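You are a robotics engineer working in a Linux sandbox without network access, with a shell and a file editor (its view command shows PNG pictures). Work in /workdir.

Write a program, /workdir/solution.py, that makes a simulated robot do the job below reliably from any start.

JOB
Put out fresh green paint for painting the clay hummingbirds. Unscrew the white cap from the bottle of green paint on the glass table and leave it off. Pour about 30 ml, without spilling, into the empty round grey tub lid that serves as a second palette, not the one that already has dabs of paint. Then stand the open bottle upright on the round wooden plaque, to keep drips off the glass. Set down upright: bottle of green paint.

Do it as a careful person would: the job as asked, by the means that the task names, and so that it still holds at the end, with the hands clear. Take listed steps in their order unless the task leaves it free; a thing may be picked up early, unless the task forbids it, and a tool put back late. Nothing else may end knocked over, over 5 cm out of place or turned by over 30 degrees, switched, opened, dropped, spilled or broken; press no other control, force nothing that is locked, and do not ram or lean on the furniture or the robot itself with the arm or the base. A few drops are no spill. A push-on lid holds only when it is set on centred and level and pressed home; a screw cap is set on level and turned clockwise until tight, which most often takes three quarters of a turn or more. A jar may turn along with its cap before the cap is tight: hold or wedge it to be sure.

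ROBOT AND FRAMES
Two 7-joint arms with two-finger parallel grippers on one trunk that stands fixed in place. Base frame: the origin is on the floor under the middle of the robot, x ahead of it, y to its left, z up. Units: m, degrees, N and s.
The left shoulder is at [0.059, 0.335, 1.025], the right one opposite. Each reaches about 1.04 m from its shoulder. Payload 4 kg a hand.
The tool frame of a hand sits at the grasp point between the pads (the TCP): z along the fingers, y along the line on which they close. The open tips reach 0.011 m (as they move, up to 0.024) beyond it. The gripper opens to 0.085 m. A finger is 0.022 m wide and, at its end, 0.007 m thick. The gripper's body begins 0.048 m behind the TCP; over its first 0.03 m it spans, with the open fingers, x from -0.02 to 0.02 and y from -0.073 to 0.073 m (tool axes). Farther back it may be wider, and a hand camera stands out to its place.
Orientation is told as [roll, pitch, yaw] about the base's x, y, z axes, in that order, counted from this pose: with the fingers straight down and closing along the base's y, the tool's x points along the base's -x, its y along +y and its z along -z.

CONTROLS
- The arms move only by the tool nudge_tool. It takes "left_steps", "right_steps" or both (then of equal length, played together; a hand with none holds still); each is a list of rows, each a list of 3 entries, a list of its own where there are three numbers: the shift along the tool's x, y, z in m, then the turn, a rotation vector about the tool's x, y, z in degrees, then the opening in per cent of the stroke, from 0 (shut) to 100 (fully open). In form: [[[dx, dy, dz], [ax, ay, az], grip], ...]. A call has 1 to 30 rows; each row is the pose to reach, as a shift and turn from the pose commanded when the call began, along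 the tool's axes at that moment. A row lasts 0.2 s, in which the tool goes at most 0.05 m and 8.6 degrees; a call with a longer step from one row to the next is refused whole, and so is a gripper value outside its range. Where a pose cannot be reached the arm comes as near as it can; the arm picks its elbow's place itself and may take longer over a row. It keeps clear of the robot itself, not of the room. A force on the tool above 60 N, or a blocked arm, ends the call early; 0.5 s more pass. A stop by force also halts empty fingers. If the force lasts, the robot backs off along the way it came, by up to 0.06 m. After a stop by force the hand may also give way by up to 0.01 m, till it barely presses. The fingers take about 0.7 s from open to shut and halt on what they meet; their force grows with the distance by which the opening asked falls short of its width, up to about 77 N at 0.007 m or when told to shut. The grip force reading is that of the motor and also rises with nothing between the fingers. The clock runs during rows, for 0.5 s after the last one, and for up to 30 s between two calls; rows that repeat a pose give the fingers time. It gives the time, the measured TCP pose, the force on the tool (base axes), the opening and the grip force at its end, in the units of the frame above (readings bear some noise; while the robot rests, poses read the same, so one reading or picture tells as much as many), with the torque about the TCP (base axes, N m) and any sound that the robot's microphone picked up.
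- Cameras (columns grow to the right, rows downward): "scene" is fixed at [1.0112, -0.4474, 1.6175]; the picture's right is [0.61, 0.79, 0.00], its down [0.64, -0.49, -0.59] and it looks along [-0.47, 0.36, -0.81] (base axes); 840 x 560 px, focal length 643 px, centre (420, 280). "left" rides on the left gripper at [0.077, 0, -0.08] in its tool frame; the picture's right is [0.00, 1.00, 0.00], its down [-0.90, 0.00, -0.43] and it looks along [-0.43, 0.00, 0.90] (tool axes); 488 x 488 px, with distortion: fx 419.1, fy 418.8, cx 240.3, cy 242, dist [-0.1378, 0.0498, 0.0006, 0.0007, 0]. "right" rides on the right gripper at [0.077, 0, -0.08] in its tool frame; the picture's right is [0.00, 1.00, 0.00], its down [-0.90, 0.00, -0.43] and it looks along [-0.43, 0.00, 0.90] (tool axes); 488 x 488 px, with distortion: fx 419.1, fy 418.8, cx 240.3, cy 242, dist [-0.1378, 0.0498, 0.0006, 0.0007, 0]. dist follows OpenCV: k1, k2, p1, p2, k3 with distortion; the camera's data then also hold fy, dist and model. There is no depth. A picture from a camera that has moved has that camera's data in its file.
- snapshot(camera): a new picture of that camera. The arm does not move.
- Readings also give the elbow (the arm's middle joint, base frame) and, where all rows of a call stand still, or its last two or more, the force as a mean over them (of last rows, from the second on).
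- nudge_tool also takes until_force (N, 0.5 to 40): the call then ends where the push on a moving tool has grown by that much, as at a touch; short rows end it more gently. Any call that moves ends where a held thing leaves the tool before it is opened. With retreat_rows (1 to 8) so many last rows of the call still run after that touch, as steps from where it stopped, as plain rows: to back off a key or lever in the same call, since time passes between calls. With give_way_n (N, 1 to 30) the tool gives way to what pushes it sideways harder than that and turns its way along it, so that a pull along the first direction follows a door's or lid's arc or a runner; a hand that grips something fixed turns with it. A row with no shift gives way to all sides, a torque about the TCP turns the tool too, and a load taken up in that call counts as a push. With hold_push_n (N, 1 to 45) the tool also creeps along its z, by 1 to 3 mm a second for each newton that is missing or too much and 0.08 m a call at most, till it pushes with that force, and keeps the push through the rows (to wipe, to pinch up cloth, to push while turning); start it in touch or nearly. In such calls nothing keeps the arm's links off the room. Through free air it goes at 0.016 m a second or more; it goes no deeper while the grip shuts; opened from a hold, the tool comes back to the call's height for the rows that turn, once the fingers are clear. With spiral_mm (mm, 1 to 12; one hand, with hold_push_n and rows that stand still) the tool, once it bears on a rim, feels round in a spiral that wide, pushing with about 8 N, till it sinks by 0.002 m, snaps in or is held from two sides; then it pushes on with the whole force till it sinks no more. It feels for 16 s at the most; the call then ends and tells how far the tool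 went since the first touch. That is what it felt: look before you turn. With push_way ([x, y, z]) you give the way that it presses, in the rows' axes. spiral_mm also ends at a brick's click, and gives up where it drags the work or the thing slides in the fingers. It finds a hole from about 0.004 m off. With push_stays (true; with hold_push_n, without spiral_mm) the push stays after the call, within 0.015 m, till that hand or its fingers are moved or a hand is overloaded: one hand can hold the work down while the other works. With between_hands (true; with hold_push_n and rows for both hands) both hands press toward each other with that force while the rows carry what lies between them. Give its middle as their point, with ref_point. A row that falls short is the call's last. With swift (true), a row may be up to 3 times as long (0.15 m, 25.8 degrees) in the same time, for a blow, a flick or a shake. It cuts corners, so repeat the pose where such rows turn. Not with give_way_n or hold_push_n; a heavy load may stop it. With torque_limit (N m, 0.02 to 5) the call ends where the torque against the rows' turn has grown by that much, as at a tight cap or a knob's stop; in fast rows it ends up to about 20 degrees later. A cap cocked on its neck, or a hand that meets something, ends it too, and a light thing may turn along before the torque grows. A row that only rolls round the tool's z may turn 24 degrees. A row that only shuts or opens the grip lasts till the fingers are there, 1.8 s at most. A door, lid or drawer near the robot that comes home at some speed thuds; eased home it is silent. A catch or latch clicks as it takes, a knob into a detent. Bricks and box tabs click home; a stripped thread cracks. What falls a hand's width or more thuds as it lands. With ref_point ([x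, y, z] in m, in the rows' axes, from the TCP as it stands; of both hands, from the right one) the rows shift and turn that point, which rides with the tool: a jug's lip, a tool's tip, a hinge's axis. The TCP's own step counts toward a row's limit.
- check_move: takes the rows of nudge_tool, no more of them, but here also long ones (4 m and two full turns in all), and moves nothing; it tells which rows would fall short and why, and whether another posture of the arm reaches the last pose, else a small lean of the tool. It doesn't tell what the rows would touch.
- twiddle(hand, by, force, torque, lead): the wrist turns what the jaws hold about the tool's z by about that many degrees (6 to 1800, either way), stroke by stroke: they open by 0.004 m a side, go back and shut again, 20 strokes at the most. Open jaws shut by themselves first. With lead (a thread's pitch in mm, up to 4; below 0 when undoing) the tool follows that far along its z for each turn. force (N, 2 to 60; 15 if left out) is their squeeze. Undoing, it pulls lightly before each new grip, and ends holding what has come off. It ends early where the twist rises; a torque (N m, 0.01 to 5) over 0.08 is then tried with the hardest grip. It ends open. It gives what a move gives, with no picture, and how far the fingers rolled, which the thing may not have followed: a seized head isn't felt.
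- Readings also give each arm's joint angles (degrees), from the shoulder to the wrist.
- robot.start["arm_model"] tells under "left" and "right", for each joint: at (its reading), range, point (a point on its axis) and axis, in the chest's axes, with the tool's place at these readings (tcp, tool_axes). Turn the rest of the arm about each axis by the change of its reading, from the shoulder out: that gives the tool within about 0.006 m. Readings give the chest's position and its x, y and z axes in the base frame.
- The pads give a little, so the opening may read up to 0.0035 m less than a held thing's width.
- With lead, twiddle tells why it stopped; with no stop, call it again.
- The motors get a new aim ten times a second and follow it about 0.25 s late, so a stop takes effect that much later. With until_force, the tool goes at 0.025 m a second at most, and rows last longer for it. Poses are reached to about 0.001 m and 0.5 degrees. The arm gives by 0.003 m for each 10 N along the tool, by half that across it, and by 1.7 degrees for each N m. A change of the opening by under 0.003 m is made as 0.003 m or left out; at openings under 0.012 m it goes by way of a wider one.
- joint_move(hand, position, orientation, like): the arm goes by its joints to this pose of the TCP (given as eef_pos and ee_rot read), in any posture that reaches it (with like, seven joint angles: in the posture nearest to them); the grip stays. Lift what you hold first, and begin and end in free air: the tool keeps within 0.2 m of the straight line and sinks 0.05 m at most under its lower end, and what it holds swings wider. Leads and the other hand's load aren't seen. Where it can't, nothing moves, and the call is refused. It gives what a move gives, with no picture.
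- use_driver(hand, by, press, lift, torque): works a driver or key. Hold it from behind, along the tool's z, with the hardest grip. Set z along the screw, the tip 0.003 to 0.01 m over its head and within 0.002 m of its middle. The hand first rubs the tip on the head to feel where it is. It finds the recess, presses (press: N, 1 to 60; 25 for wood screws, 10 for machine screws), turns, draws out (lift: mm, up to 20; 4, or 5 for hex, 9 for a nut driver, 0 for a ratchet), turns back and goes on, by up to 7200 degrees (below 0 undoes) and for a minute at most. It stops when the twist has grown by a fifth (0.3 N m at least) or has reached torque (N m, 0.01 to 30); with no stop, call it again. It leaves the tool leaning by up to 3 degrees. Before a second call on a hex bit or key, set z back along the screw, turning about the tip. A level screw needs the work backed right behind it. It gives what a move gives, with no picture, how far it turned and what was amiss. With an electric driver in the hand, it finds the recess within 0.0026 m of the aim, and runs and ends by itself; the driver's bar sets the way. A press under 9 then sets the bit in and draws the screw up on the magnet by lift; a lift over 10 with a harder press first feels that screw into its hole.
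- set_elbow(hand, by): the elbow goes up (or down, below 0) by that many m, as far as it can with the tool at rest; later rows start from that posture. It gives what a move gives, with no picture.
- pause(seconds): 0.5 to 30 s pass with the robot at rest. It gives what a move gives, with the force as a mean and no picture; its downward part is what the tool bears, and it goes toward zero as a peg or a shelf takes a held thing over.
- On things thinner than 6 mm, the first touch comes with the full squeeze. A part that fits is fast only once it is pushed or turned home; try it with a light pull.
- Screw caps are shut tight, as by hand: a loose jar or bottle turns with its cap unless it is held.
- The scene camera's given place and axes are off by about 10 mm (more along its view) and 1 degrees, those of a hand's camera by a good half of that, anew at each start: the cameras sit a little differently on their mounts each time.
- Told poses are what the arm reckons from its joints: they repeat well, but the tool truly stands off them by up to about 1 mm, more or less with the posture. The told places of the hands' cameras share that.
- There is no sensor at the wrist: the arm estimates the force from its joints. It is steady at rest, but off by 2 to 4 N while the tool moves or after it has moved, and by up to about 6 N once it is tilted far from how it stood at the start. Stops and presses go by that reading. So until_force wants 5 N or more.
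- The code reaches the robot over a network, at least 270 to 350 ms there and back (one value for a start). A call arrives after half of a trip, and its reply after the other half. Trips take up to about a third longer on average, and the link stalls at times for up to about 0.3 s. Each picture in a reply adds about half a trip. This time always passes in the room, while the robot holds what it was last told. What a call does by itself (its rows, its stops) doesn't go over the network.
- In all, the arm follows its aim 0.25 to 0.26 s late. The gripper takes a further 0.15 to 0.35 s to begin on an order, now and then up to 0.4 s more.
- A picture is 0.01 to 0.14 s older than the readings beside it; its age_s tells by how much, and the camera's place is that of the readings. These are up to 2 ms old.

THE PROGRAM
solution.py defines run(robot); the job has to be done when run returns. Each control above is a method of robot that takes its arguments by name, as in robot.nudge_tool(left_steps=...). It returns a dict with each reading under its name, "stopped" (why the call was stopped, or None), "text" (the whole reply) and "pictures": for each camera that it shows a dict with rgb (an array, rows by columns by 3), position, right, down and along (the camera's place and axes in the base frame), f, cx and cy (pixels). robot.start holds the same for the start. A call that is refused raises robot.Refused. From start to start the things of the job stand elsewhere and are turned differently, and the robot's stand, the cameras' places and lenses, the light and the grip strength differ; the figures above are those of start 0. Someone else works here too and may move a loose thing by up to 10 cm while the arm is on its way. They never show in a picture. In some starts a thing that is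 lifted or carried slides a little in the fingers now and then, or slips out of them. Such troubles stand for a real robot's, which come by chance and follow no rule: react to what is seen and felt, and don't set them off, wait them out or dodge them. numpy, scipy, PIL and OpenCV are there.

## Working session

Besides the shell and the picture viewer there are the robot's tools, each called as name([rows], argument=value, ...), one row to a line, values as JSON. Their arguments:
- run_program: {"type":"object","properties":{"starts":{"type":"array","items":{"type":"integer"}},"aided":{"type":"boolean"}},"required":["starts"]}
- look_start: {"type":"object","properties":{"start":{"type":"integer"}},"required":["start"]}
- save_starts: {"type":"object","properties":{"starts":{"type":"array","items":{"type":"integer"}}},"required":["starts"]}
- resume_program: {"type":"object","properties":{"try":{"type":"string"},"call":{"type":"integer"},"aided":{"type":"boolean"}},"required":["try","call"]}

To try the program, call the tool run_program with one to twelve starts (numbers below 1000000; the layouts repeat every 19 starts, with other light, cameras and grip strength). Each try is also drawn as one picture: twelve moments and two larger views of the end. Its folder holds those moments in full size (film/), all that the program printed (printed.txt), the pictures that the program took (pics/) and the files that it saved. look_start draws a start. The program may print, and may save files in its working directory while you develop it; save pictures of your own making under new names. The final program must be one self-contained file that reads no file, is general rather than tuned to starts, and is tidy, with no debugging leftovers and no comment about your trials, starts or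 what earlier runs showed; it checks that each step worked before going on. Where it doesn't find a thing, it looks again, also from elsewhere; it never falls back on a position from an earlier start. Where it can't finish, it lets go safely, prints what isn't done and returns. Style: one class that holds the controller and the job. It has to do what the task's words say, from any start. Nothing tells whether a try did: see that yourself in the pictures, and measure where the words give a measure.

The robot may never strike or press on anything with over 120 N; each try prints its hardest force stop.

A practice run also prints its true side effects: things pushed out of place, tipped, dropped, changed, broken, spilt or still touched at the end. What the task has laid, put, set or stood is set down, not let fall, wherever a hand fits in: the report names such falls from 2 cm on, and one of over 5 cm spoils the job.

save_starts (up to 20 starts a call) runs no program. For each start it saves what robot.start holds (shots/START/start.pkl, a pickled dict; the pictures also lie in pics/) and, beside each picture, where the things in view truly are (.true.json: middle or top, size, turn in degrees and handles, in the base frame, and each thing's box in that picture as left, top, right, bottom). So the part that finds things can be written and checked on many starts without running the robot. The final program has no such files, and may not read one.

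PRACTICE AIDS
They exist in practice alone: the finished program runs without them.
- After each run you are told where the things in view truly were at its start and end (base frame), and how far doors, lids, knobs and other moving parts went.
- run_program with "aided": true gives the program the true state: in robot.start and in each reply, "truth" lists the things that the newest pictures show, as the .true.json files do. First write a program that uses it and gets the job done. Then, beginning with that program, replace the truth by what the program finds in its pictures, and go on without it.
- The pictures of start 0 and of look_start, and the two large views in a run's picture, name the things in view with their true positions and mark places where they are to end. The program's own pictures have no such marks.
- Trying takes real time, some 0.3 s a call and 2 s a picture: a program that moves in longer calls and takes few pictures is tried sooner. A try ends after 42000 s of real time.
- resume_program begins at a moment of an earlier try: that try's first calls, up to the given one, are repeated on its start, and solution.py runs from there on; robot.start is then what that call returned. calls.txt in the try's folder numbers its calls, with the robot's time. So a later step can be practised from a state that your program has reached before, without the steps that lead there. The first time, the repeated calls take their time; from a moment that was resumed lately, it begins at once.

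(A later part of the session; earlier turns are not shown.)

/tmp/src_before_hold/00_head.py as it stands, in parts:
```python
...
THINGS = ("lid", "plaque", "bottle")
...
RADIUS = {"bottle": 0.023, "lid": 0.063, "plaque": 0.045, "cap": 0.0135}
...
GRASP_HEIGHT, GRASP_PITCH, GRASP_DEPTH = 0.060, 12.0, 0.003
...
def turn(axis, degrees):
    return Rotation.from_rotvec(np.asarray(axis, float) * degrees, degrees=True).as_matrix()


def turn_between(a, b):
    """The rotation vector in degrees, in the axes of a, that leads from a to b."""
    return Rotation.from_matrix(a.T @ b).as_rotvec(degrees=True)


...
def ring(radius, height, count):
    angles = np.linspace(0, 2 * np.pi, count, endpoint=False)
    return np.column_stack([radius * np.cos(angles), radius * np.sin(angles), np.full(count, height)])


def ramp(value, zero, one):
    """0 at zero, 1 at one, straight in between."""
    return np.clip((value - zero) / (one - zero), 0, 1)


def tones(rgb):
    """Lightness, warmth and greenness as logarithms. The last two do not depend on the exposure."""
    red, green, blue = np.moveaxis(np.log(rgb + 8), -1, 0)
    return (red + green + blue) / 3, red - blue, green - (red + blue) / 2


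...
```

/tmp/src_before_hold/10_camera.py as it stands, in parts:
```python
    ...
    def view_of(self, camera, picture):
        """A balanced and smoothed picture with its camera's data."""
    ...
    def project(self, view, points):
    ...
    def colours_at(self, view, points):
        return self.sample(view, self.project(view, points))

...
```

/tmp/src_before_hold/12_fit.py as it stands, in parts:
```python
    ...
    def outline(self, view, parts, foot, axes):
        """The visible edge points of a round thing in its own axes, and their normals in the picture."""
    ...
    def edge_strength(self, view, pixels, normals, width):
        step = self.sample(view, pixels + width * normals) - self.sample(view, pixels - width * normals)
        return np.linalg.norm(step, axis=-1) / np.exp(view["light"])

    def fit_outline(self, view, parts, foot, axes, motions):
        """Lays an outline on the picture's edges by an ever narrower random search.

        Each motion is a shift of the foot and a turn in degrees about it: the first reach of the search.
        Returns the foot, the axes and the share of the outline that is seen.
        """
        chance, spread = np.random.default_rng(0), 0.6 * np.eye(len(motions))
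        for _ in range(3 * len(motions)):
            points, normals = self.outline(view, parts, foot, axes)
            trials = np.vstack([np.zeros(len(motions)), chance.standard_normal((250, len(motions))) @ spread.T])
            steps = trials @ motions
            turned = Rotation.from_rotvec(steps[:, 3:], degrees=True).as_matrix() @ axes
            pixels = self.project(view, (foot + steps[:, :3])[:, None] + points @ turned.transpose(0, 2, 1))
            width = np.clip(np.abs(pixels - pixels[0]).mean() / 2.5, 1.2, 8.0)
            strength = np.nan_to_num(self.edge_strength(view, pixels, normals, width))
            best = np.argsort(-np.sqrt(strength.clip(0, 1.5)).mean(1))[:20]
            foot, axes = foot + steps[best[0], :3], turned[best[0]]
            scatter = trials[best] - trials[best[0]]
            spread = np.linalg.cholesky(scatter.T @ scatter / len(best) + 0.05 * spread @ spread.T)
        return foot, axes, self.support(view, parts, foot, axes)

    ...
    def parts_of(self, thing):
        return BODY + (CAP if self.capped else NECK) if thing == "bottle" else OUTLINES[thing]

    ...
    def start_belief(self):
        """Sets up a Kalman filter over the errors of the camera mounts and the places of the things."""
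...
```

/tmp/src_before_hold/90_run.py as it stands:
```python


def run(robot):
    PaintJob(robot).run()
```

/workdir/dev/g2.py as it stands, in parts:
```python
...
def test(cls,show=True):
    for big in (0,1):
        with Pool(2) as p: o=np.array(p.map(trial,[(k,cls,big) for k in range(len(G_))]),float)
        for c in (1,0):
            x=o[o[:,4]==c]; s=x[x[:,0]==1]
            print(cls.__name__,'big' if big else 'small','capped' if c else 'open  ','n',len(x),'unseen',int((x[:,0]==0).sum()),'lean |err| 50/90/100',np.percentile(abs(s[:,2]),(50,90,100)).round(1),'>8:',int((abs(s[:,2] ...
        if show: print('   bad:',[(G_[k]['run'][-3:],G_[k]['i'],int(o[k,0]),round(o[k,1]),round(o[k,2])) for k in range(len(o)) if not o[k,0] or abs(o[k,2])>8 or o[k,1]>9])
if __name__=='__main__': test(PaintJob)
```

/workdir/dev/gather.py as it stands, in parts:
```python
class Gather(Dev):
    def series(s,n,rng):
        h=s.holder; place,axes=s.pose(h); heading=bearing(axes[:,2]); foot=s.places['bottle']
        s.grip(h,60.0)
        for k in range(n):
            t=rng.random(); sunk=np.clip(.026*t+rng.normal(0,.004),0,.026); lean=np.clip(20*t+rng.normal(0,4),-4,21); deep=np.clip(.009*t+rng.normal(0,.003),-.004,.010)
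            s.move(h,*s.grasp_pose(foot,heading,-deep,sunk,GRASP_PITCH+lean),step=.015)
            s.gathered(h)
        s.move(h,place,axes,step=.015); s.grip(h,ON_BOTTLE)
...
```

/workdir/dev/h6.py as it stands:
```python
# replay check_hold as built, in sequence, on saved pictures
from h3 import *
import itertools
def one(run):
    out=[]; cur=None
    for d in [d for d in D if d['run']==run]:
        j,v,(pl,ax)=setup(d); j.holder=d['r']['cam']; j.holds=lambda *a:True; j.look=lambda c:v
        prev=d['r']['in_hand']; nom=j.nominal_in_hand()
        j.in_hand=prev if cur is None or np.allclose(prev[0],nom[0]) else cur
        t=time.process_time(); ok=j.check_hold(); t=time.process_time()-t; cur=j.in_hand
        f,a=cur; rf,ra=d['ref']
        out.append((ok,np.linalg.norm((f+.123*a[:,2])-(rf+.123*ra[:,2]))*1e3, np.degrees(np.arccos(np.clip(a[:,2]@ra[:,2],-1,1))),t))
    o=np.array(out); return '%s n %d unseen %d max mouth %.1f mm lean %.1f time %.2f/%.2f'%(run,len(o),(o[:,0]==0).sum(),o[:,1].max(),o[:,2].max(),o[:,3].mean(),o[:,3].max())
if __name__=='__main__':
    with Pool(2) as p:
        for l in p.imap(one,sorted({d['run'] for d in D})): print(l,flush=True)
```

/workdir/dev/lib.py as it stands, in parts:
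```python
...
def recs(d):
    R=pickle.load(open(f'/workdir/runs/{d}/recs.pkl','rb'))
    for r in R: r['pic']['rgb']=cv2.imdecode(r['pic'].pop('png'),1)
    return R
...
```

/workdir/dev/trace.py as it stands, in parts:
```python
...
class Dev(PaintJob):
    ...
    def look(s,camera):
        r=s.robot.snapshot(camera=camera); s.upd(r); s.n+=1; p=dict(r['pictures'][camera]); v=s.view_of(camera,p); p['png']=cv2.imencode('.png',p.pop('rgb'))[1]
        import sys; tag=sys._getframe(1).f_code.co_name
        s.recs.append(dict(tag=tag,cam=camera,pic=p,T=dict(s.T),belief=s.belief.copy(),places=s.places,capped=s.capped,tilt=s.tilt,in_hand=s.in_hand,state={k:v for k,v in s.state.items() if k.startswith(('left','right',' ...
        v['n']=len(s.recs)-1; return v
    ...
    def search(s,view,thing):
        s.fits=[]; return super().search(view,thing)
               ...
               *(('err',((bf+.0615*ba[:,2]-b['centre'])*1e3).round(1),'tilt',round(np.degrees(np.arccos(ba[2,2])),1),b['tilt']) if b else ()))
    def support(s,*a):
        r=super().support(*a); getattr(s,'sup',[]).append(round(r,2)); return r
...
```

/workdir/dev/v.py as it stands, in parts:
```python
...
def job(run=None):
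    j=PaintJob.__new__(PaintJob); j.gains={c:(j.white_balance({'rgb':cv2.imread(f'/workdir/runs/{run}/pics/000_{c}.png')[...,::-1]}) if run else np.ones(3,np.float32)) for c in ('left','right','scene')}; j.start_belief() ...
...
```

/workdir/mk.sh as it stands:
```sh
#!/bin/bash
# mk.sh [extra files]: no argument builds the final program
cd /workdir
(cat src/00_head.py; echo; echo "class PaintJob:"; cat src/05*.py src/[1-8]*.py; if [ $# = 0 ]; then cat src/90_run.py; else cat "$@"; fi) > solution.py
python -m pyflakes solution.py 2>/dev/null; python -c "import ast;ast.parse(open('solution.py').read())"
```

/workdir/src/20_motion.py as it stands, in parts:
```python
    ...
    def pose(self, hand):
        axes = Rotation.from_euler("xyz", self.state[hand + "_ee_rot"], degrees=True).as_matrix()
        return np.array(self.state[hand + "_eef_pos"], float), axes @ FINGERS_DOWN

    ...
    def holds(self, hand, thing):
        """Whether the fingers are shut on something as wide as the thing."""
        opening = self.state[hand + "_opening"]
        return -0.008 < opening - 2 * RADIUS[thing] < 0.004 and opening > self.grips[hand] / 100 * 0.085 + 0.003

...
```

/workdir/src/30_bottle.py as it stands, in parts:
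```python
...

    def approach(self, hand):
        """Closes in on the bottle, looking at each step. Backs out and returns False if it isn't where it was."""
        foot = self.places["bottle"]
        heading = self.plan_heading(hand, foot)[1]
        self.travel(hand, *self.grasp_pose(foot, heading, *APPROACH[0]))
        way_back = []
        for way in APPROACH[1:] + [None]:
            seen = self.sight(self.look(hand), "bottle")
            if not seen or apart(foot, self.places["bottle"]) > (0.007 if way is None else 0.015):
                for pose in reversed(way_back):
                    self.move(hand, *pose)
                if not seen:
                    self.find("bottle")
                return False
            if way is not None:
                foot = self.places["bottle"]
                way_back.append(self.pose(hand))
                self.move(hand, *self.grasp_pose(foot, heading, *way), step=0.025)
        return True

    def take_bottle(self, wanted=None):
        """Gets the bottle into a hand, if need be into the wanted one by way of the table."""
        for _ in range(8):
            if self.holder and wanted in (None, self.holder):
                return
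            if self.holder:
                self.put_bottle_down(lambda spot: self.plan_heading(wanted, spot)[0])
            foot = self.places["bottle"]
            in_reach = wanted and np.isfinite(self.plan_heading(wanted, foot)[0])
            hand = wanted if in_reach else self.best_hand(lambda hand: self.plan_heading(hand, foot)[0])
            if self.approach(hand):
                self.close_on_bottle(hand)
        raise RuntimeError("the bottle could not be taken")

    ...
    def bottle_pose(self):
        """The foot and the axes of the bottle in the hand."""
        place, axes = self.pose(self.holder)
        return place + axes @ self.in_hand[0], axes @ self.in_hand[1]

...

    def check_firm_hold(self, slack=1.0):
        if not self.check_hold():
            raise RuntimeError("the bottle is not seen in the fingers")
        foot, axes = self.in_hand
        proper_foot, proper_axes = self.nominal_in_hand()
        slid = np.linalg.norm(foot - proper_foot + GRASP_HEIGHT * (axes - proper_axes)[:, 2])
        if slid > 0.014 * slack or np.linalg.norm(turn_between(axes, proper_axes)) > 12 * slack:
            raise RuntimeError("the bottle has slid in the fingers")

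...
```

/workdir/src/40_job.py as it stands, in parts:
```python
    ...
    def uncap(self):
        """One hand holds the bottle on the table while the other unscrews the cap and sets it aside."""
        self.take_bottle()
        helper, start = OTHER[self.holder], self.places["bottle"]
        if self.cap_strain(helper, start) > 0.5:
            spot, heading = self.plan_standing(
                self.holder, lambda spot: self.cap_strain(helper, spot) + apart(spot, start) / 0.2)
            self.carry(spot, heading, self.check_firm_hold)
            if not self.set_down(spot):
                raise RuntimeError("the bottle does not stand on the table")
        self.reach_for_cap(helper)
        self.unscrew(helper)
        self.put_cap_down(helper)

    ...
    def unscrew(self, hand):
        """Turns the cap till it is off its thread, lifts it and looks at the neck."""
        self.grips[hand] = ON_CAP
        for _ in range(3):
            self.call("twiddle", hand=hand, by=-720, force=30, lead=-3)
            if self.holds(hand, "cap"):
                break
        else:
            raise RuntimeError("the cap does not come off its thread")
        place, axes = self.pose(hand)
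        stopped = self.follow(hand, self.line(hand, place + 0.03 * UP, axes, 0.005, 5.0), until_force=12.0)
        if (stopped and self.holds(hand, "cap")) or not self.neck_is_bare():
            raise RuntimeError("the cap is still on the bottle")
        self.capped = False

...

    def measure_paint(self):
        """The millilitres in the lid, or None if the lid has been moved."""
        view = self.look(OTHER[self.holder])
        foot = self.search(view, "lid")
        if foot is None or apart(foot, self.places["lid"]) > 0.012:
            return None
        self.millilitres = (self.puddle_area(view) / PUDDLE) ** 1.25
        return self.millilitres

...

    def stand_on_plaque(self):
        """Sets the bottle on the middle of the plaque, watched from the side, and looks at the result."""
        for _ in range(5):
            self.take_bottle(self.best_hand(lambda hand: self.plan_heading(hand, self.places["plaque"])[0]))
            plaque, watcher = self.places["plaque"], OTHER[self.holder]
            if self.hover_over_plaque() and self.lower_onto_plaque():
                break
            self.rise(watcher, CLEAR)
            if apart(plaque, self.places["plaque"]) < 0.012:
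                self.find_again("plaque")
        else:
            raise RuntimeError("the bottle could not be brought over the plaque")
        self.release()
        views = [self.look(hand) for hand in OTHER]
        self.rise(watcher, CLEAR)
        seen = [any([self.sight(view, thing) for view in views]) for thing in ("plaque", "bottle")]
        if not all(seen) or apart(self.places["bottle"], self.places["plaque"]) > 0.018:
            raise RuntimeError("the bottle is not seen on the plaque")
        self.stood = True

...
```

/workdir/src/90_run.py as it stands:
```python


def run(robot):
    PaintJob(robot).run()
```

```bash
cd /workdir/dev; cat > g3.py <<'EOF'
from g2 import *
class V0(PaintJob): pass
class V1(PaintJob):
    PRIOR=0.0; STARTS=((0, 0), (0.010, -8), (0, 10), (0.022, -16), (0.022, 0)); ITER=3
    def fit_outline(self, view, parts, foot, axes, motions):
        chance, spread, total = np.random.default_rng(0), 0.6 * np.eye(len(motions)), 0.0
        for _ in range(self.ITER * len(motions)):
            points, normals = self.outline(view, parts, foot, axes)
            trials = np.vstack([np.zeros(len(motions)), chance.standard_normal((250, len(motions))) @ spread.T])
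            steps = trials @ motions
            turned = Rotation.from_rotvec(steps[:, 3:], degrees=True).as_matrix() @ axes
            pixels = self.project(view, (foot + steps[:, :3])[:, None] + points @ turned.transpose(0, 2, 1))
            width = np.clip(np.abs(pixels - pixels[0]).mean() / 2.5, 1.2, 8.0)
            strength = np.sqrt(self.edge_strength(view, pixels, normals, width).clip(0, 1.5))
            strength = np.nan_to_num(strength, nan=np.nanmean(strength))
            best = np.argsort(self.PRIOR*((total+trials)**2).sum(1)-strength.mean(1))[:20]
            foot, axes, total = foot + steps[best[0], :3], turned[best[0]], total+trials[best[0]]
            scatter = trials[best] - trials[best[0]]
            spread = np.linalg.cholesky(scatter.T @ scatter / len(best) + 0.05 * spread @ spread.T)
        return foot, axes, self.support(view, parts, foot, axes)
    def colours_agree(self, view, foot, axes):
        top = (RADIUS["cap"], False) if self.capped else (0.0105, True)
        bands = {0.088: (0.0226, True), 0.0945: (0.0195, True), 0.1044: (0.0122, False), 0.111: top, 0.121: top}
        hits = []
        for height, (radius, green) in bands.items():
            g = tones(self.colours_at(view, foot + ring(radius, height, 24)[8:17] @ axes.T))[2]
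            hits += list((g[np.isfinite(g)] > 0.08) == green)
        return np.mean(hits) if hits else 0.0
class V2(V1): PRIOR=0.01
class V3(V1): PRIOR=0.025
if __name__=='__main__':
    for n in sys.argv[1:]: test(globals()[n])
EOF
time python g3.py V0 V1 V2 V3
```

```text
V0 small capped n 70 unseen 0 lean |err| 50/90/100 [ 0.6  1.4 10.4] >8: 1 mouth [3.3 6.1 6.9] t 0.11
V0 small open   n 108 unseen 0 lean |err| 50/90/100 [ 0.5  1.1 39.7] >8: 7 mouth [2.4 3.3 8.5] t 0.19
   bad: [('t72', 33, 1, 2, -17), ('t77', 14, 1, 6, -10), ('t72', 60, 1, 8, -15), ('t72', 60, 1, 7, -20), ('t72', 61, 1, 7, -40), ('t72', 61, 1, 7, -37), ('t72', 61, 1, 7, -40), ('t72', 61, 1, 8, -16)]
V0 big capped n 70 unseen 1 lean |err| 50/90/100 [ 0.7  1.8 25.2] >8: 3 mouth [3.3 6.1 8.4] t 0.11
V0 big open   n 108 unseen 0 lean |err| 50/90/100 [ 0.5  1.1 45.1] >8: 9 mouth [2.4 3.3 8.8] t 0.19
   bad: [('t66', 13, 1, 4, -23), ('t66', 38, 1, 2, -9), ('t72', 10, 1, 8, -25), ('t72', 13, 0, 6, -4), ('t77', 14, 1, 6, -11), ('t72', 60, 1, 7, -44), ('t72', 60, 1, 7, -37), ('t72', 60, 1, 7, -41), ('t72', 60, 1, 7, -41), ('t72', 61, 1, 9, -45), ('t72', 61, 1, 8, -16), ('t72', 61, 1, 7, -40), ('t72', 61, 1, 8, -15)]
V1 small capped n 70 unseen 0 lean |err| 50/90/100 [0.7 1.4 2. ] >8: 0 mouth [3.3 6.  6.7] t 0.09
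V1 small open   n 108 unseen 0 lean |err| 50/90/100 [ 0.4  1.  15.5] >8: 3 mouth [2.4 3.2 8.5] t 0.15
   bad: [('t72', 61, 1, 8, -15), ('t72', 61, 1, 8, -15), ('t72', 61, 1, 8, -15)]
V1 big capped n 70 unseen 1 lean |err| 50/90/100 [0.7 1.4 2.2] >8: 0 mouth [3.3 5.9 6.7] t 0.10
V1 big open   n 108 unseen 0 lean |err| 50/90/100 [ 0.5  1.  15.5] >8: 2 mouth [2.4 3.2 8.5] t 0.15
   bad: [('t72', 13, 0, 6, -4), ('t72', 61, 1, 8, -15), ('t72', 61, 1, 8, -15)]
V2 small capped n 70 unseen 0 lean |err| 50/90/100 [0.7 1.4 2. ] >8: 0 mouth [3.3 6.  6.3] t 0.09
V2 small open   n 108 unseen 0 lean |err| 50/90/100 [0.5 1.  6.8] >8: 0 mouth [2.4 3.2 8.5] t 0.16
   bad: []
V2 big capped n 70 unseen 1 lean |err| 50/90/100 [ 0.7  1.4 21.7] >8: 1 mouth [3.3 5.9 6.5] t 0.10
V2 big open   n 108 unseen 0 lean |err| 50/90/100 [ 0.5  1.  15.5] >8: 1 mouth [2.4 3.3 8.5] t 0.16
   bad: [('t72', 9, 1, 5, -22), ('t72', 13, 0, 6, -4), ('t72', 61, 1, 8, -15)]
V3 small capped n 70 unseen 0 lean |err| 50/90/100 [0.6 1.3 2. ] >8: 0 mouth [3.3 6.  6.9] t 0.08
V3 small open   n 108 unseen 0 lean |err| 50/90/100 [0.5 1.  6.9] >8: 0 mouth [2.4 3.2 8.5] t 0.14
   bad: []
V3 big capped n 70 unseen 1 lean |err| 50/90/100 [ 0.6  1.5 17.4] >8: 1 mouth [3.3 6.1 6.6] t 0.08
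V3 big open   n 108 unseen 0 lean |err| 50/90/100 [ 0.5  1.2 15.5] >8: 2 mouth [2.4 3.3 8.5] t 0.14
   bad: [('t72', 9, 1, 6, -17), ('t72', 13, 0, 6, -4), ('t72', 61, 1, 8, -15), ('t72', 61, 1, 8, -15)]
real	1m57.250s
user	3m19.424s
sys	0m5.200s
```

```bash
cd /workdir/dev; cat > g4.py <<'EOF'
from g3 import *
class W(V1):
    PRIOR=0.01; LIMIT=14; FLOOR_=0.22; DONE=0.5
    def colours_agree(self, view, foot, axes):
        top = (RADIUS["cap"], False) if self.capped else (0.0105, True)
        bands = {0.088: (0.0226, True), 0.0945: (0.0195, True), 0.1044: (0.0122, False), 0.111: top, 0.121: top}
        hits = {True: [], False: []}
        for height, (radius, green) in bands.items():
            g = tones(self.colours_at(view, foot + ring(radius, height, 24)[8:17] @ axes.T))[2]
            hits[green] += list((g[np.isfinite(g)] > 0.08) == green)
        return np.mean(hits[True] or [0.5])*np.mean(hits[False] or [0.5])
    def check_hold(self):
        view = self.look(self.holder)
        place, axes = self.pose(self.holder)
        foot, bottle_axes = self.bottle_pose()
        ahead, across, along = bottle_axes.T
        motions = [[*0.008 * ahead, 0, 0, 0], [*0.003 * across, 0, 0, 0], [*0.008 * along, 0, 0, 0],
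                   [*-0.09 * np.radians(8) * ahead, *8 * across]]
        seen, to_beat = False, self.FLOOR_
        self.dbg=[]
        for sunk, lean in self.STARTS:
            leaning = turn(across, lean) @ bottle_axes
            start = foot + GRASP_HEIGHT * (along - leaning[:, 2]) - sunk * along
            fitted, fitted_axes, support = self.fit_outline(view, self.parts_of("bottle"), start, leaning, motions)
            score = support * self.colours_agree(view, fitted, fitted_axes)
            change=np.linalg.norm(turn_between(bottle_axes,fitted_axes)); self.dbg.append((round(support,2),round(score,2),round(change)))
            score*=ramp(change,self.LIMIT+10,self.LIMIT-6)
            if score > to_beat:
                self.in_hand = axes.T @ (fitted - place), axes.T @ fitted_axes
                seen, to_beat = True, score + 0.03
            if score > self.DONE:
                break
        return seen
class W2(W): STARTS=((0,0),(0.008,-4),(0.016,-8),(0,6),(0.02,0))
class W3(W2): PRIOR=0.0
if __name__=='__main__':
    for n in sys.argv[1:]: test(globals()[n])
EOF
time python g4.py W W2 W3
```

```text
W small capped n 70 unseen 0 lean |err| 50/90/100 [0.7 1.4 2. ] >8: 0 mouth [3.3 6.  6.3] t 0.09
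W small open   n 108 unseen 0 lean |err| 50/90/100 [0.5 1.  6.8] >8: 0 mouth [2.4 3.2 8.5] t 0.16
   bad: []
W big capped n 70 unseen 2 lean |err| 50/90/100 [ 0.7  1.4 10.2] >8: 1 mouth [3.3 6.  6.5] t 0.10
W big open   n 108 unseen 0 lean |err| 50/90/100 [0.5 1.  6.8] >8: 0 mouth [2.4 3.3 8.5] t 0.16
   bad: [('t72', 9, 0, 4, -7), ('t72', 13, 0, 6, -4), ('t77', 14, 1, 6, -10)]
W2 small capped n 70 unseen 0 lean |err| 50/90/100 [0.7 1.4 2. ] >8: 0 mouth [3.3 6.  6.3] t 0.10
W2 small open   n 108 unseen 0 lean |err| 50/90/100 [0.5 1.  6.8] >8: 0 mouth [2.4 3.2 8.5] t 0.17
   bad: []
W2 big capped n 70 unseen 2 lean |err| 50/90/100 [0.7 1.4 8.4] >8: 1 mouth [3.3 5.9 6.5] t 0.12
W2 big open   n 108 unseen 0 lean |err| 50/90/100 [0.5 1.  6.8] >8: 0 mouth [2.4 3.3 8.5] t 0.18
   bad: [('t72', 9, 0, 4, -7), ('t72', 13, 0, 6, -4), ('t77', 14, 1, 5, -8)]
W3 small capped n 70 unseen 0 lean |err| 50/90/100 [0.7 1.4 2. ] >8: 0 mouth [3.3 6.  6.7] t 0.11
W3 small open   n 108 unseen 0 lean |err| 50/90/100 [0.4 1.  6.8] >8: 0 mouth [2.4 3.2 8.5] t 0.19
   bad: []
W3 big capped n 70 unseen 1 lean |err| 50/90/100 [ 0.7  1.4 10.6] >8: 1 mouth [3.3 6.  6.7] t 0.12
W3 big open   n 108 unseen 0 lean |err| 50/90/100 [0.5 1.  6.8] >8: 0 mouth [2.4 3.2 8.5] t 0.19
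   bad: [('t72', 13, 0, 6, -4), ('t77', 14, 1, 7, -11)]
real	1m38.410s
user	2m44.429s
sys	0m4.298s
```

```bash
cd /workdir; cp src/12_fit.py /tmp/12_fit_old.py; python - <<'EOF'
p='src/12_fit.py'; s=open(p).read()
old='''            strength = np.nan_to_num(self.edge_strength(view, pixels, normals, width))
            best = np.argsort(-np.sqrt(strength.clip(0, 1.5)).mean(1))[:20]
'''
new='''            strength = np.sqrt(self.edge_strength(view, pixels, normals, width).clip(0, 1.5))
            usual = np.nansum(strength) / max(np.isfinite(strength).sum(), 1)  # for points outside the picture
            best = np.argsort(-np.nan_to_num(strength, nan=usual).mean(1))[:20]
'''
assert old in s; open(p,'w').write(s.replace(old,new))
p='src/30_bottle.py'; s=open(p).read()
a=s.index('    def colours_agree('); b=s.index('    def check_firm_hold(')
s=s[:a]+'''    def colours_agree(self, view, foot, axes):
        """From 0 to 1: how far the held bottle's near side is green and white where this pose would have it."""
        top = (RADIUS["cap"], False) if self.capped else (0.0105, True)
        bands = {0.088: (0.0226, True), 0.0945: (0.0195, True), 0.1044: (0.0122, False), 0.111: top, 0.121: top}
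        hits = {True: [], False: []}
        for height, (radius, green) in bands.items():
            greenness = tones(self.colours_at(view, foot + ring(radius, height, 24)[8:17] @ axes.T))[2]
            hits[green] += list((greenness[np.isfinite(greenness)] > 0.08) == green)
        return np.prod([np.mean(found or 0.5) for found in hits.values()])

    def check_hold(self):
        """Makes sure that the bottle is in the fingers and measures how it lies there. Returns whether it could.

        A fit counts by its edges and colours, and less the farther it is turned from the last one.
        """
        if not self.holds(self.holder, "bottle"):
            raise RuntimeError("the bottle is not in the fingers")
        view = self.look(self.holder)
        place, axes = self.pose(self.holder)
        foot, bottle_axes = self.bottle_pose()
        ahead, across, along = bottle_axes.T
        motions = [[*0.008 * ahead, 0, 0, 0], [*0.003 * across, 0, 0, 0], [*0.008 * along, 0, 0, 0],
                   [*-0.09 * np.radians(8) * ahead, *8 * across]]
        seen, to_beat = False, 0.22
        for sunk, lean in ((0, 0), (0.008, -4), (0.016, -8), (0, 6), (0.02, 0)):
            leaning = turn(across, lean) @ bottle_axes
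            start = foot + GRASP_HEIGHT * (along - leaning[:, 2]) - sunk * along
            fitted, fitted_axes, support = self.fit_outline(view, self.parts_of("bottle"), start, leaning, motions)
            turned = np.linalg.norm(turn_between(bottle_axes, fitted_axes))
            score = support * self.colours_agree(view, fitted, fitted_axes) * ramp(turned, 24, 8)
            if score > to_beat:
                self.in_hand = axes.T @ (fitted - place), axes.T @ fitted_axes
                seen, to_beat = True, score + 0.03
            if score > 0.5:
                break
        return seen

'''+s[b:]
s=s.replace("> 12 * slack","> 10 * slack")
open(p,'w').write(s)
EOF
./mk.sh; cd dev; (python g3.py V0; python h6.py) 2>&1 | cut -c1-170
```

```text
V0 small capped n 70 unseen 0 lean |err| 50/90/100 [0.7 1.4 2. ] >8: 0 mouth [3.3 6.  6.7] t 0.11
V0 small open   n 108 unseen 0 lean |err| 50/90/100 [0.4 1.  6.8] >8: 0 mouth [2.4 3.2 8.5] t 0.19
   bad: []
V0 big capped n 70 unseen 1 lean |err| 50/90/100 [ 0.7  1.4 10.6] >8: 1 mouth [3.3 6.  6.7] t 0.12
V0 big open   n 108 unseen 0 lean |err| 50/90/100 [0.5 1.  6.8] >8: 0 mouth [2.4 3.2 8.5] t 0.19
   bad: [('t72', 13, 0, 6, -4), ('t77', 14, 1, 7, -11)]
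022_start4711 n 29 unseen 0 max mouth 1.1 mm lean 1.1 time 0.25/0.77
022_start57 n 24 unseen 0 max mouth 0.1 mm lean 0.2 time 0.16/0.17
022_start68 n 23 unseen 0 max mouth 0.2 mm lean 0.1 time 0.35/0.85
022_start72 n 29 unseen 0 max mouth 1.3 mm lean 3.4 time 0.52/0.79
022_start76 n 26 unseen 0 max mouth 1.1 mm lean 0.9 time 0.20/0.80
022_start80 n 28 unseen 0 max mouth 0.7 mm lean 0.7 time 0.15/0.17
023_start4711 n 29 unseen 0 max mouth 0.8 mm lean 0.3 time 0.25/0.82
023_start57 n 28 unseen 0 max mouth 0.4 mm lean 0.5 time 0.25/0.77
023_start68 n 24 unseen 0 max mouth 1.2 mm lean 1.0 time 0.31/0.76
023_start72 n 27 unseen 0 max mouth 0.5 mm lean 0.9 time 0.38/0.73
023_start76 n 23 unseen 0 max mouth 0.8 mm lean 1.7 time 0.25/0.74
023_start80 n 28 unseen 0 max mouth 0.5 mm lean 0.5 time 0.14/0.29
026_start100 n 29 unseen 0 max mouth 0.4 mm lean 0.3 time 0.14/0.16
026_start103 n 30 unseen 0 max mouth 0.6 mm lean 0.7 time 0.21/0.76
026_start108 n 33 unseen 0 max mouth 0.6 mm lean 1.4 time 0.15/0.70
026_start72 n 37 unseen 0 max mouth 0.4 mm lean 0.4 time 0.42/0.84
026_start75 n 28 unseen 0 max mouth 0.3 mm lean 0.4 time 0.22/0.78
026_start80 n 32 unseen 0 max mouth 0.8 mm lean 1.5 time 0.15/0.17
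026_start97 n 35 unseen 0 max mouth 2.2 mm lean 1.8 time 0.39/0.79
027_start108 n 31 unseen 0 max mouth 0.7 mm lean 0.6 time 0.20/0.77
027_start66 n 23 unseen 0 max mouth 0.4 mm lean 0.6 time 0.57/0.78
027_start72 n 30 unseen 0 max mouth 1.3 mm lean 1.0 time 0.47/0.80
027_start76 n 27 unseen 0 max mouth 2.9 mm lean 2.4 time 0.42/0.82
027_start77 n 30 unseen 0 max mouth 1.1 mm lean 1.8 time 0.26/0.80
027_start80 n 32 unseen 0 max mouth 0.7 mm lean 1.2 time 0.15/0.17
028_start108 n 32 unseen 0 max mouth 0.5 mm lean 1.0 time 0.25/0.81
028_start72 n 35 unseen 0 max mouth 3.0 mm lean 1.1 time 0.47/0.79
028_start76 n 27 unseen 0 max mouth 0.5 mm lean 0.5 time 0.31/0.81
028_start80 n 32 unseen 0 max mouth 0.8 mm lean 1.5 time 0.14/0.16
029_start103 n 36 unseen 0 max mouth 0.3 mm lean 0.3 time 0.16/0.70
029_start75 n 33 unseen 0 max mouth 0.1 mm lean 0.1 time 0.16/0.45
029_start77 n 6 unseen 0 max mouth 1.3 mm lean 4.5 time 0.12/0.12
029_start97 n 35 unseen 0 max mouth 1.7 mm lean 2.5 time 0.29/0.82
```

```bash
cd /workdir/dev; cat > s1.py <<'EOF'
# standing fits: old against new objective on saved pictures
from v import *
from multiprocessing import Pool
import warnings; warnings.simplefilter('error')
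cv2.setNumThreads(1)
src=open('/tmp/12_fit_old.py').read(); a=src.index('    def fit_outline'); b=src.index('    def support')
exec('class Old(PaintJob):\n'+src[a:b],globals())
def one(run):
    R=recs(run); g=job(run).gains; out=[]
    for i,r in enumerate(R):
        if r['tag'] in('check_hold','neck_is_bare','gathered') or (r['tag']=='measure_paint' and i%8): continue
        things={'approach':['bottle'],'close_on_bottle':['bottle'],'reach_for_cap':['bottle'],'measure_paint':['lid'],'pour':['lid'],'hover_over_plaque':['plaque'],'lower_onto_plaque':['plaque'],'stand_on_plaque':['plaque','bottle']}.get(r['tag'],THINGS)
        for th in things:
            res=[]
            for cls in (Old,PaintJob):
                j=cls.__new__(cls); j.start_belief(); j.gains=g; j.belief=r['belief'].copy(); j.capped=r['capped']; j.pouring=not r['capped']; j.heights={k:v[2] for k,v in r['places'].items()}
                res.append(j.search(j.view_of(r['cam'],r['pic']),th))
            d=None if res[0] is None or res[1] is None else np.linalg.norm(res[0]-res[1])*1e3
            out.append((run,i,r['tag'],th,res[0] is not None,res[1] is not None,d))
    return out
if __name__=='__main__':
    runs=['030_start77','030_start97','030_start108','030_start76','030_start71','028_start72','027_start66','029_start103']
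    with Pool(2) as p: O=sum(p.map(one,runs),[])
    print(len(O),'old',sum(o[4] for o in O),'new',sum(o[5] for o in O))
    for o in O:
        if o[4]!=o[5] or (o[6] or 0)>2.5: print(o)
EOF
time python s1.py
```

```text
249 old 218 new 218Exception ignored in: <_io.FileIO name='/tmp/12_fit_old.py' mode='rb' closefd=True>
Traceback (most recent call last):
  File "/workdir/dev/s1.py", line 6, in <module>
    src=open('/tmp/12_fit_old.py').read(); a=src.index('    def fit_outline'); b=src.index('    def support')
ResourceWarning: unclosed file <_io.TextIOWrapper name='/tmp/12_fit_old.py' mode='r' encoding='UTF-8'>
Exception ignored in: <_io.FileIO name='/workdir/runs/030_start97/recs.pkl' mode='rb' closefd=True>
Traceback (most recent call last):
  File "/workdir/dev/lib.py", line 23, in recs
    R=pickle.load(open(f'/workdir/runs/{d}/recs.pkl','rb'))
ResourceWarning: unclosed file <_io.BufferedReader name='/workdir/runs/030_start97/recs.pkl'>
Exception ignored in: <_io.FileIO name='/workdir/runs/030_start77/recs.pkl' mode='rb' closefd=True>
Traceback (most recent call last):
  File "/workdir/dev/lib.py", line 23, in recs
    R=pickle.load(open(f'/workdir/runs/{d}/recs.pkl','rb'))
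ResourceWarning: unclosed file <_io.BufferedReader name='/workdir/runs/030_start77/recs.pkl'>
Exception ignored in: <_io.FileIO name='/workdir/runs/030_start108/recs.pkl' mode='rb' closefd=True>
Traceback (most recent call last):
  File "/workdir/dev/lib.py", line 23, in recs
    R=pickle.load(open(f'/workdir/runs/{d}/recs.pkl','rb'))
ResourceWarning: unclosed file <_io.BufferedReader name='/workdir/runs/030_start108/recs.pkl'>
Exception ignored in: <_io.FileIO name='/workdir/runs/030_start76/recs.pkl' mode='rb' closefd=True>
Traceback (most recent call last):
  File "/workdir/dev/lib.py", line 23, in recs
    R=pickle.load(open(f'/workdir/runs/{d}/recs.pkl','rb'))
ResourceWarning: unclosed file <_io.BufferedReader name='/workdir/runs/030_start76/recs.pkl'>
Exception ignored in: <_io.FileIO name='/workdir/runs/030_start71/recs.pkl' mode='rb' closefd=True>
Traceback (most recent call last):
  File "/workdir/dev/lib.py", line 23, in recs
    R=pickle.load(open(f'/workdir/runs/{d}/recs.pkl','rb'))
ResourceWarning: unclosed file <_io.BufferedReader name='/workdir/runs/030_start71/recs.pkl'>
Exception ignored in: <_io.FileIO name='/workdir/runs/028_start72/recs.pkl' mode='rb' closefd=True>
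Traceback (most recent call last):
  File "/workdir/dev/lib.py", line 23, in recs
    R=pickle.load(open(f'/workdir/runs/{d}/recs.pkl','rb'))
ResourceWarning: unclosed file <_io.BufferedReader name='/workdir/runs/028_start72/recs.pkl'>
Exception ignored in: <_io.FileIO name='/workdir/runs/027_start66/recs.pkl' mode='rb' closefd=True>
Traceback (most recent call last):
  File "/workdir/dev/lib.py", line 23, in recs
    R=pickle.load(open(f'/workdir/runs/{d}/recs.pkl','rb'))
ResourceWarning: unclosed file <_io.BufferedReader name='/workdir/runs/027_start66/recs.pkl'>
Exception ignored in: <_io.FileIO name='/workdir/runs/029_start103/recs.pkl' mode='rb' closefd=True>
Traceback (most recent call last):
  File "/workdir/dev/lib.py", line 23, in recs
    R=pickle.load(open(f'/workdir/runs/{d}/recs.pkl','rb'))
ResourceWarning: unclosed file <_io.BufferedReader name='/workdir/runs/029_start103/recs.pkl'>

real	1m5.351s
user	1m47.852s
sys	0m4.260s
```

```bash
cd /workdir; ./mk.sh; cp solution.py dev/final3.py; awk 'length>120' solution.py | wc -l; grep -c "open(\|truth\|pickle" solution.py
```

```text
0
0
```

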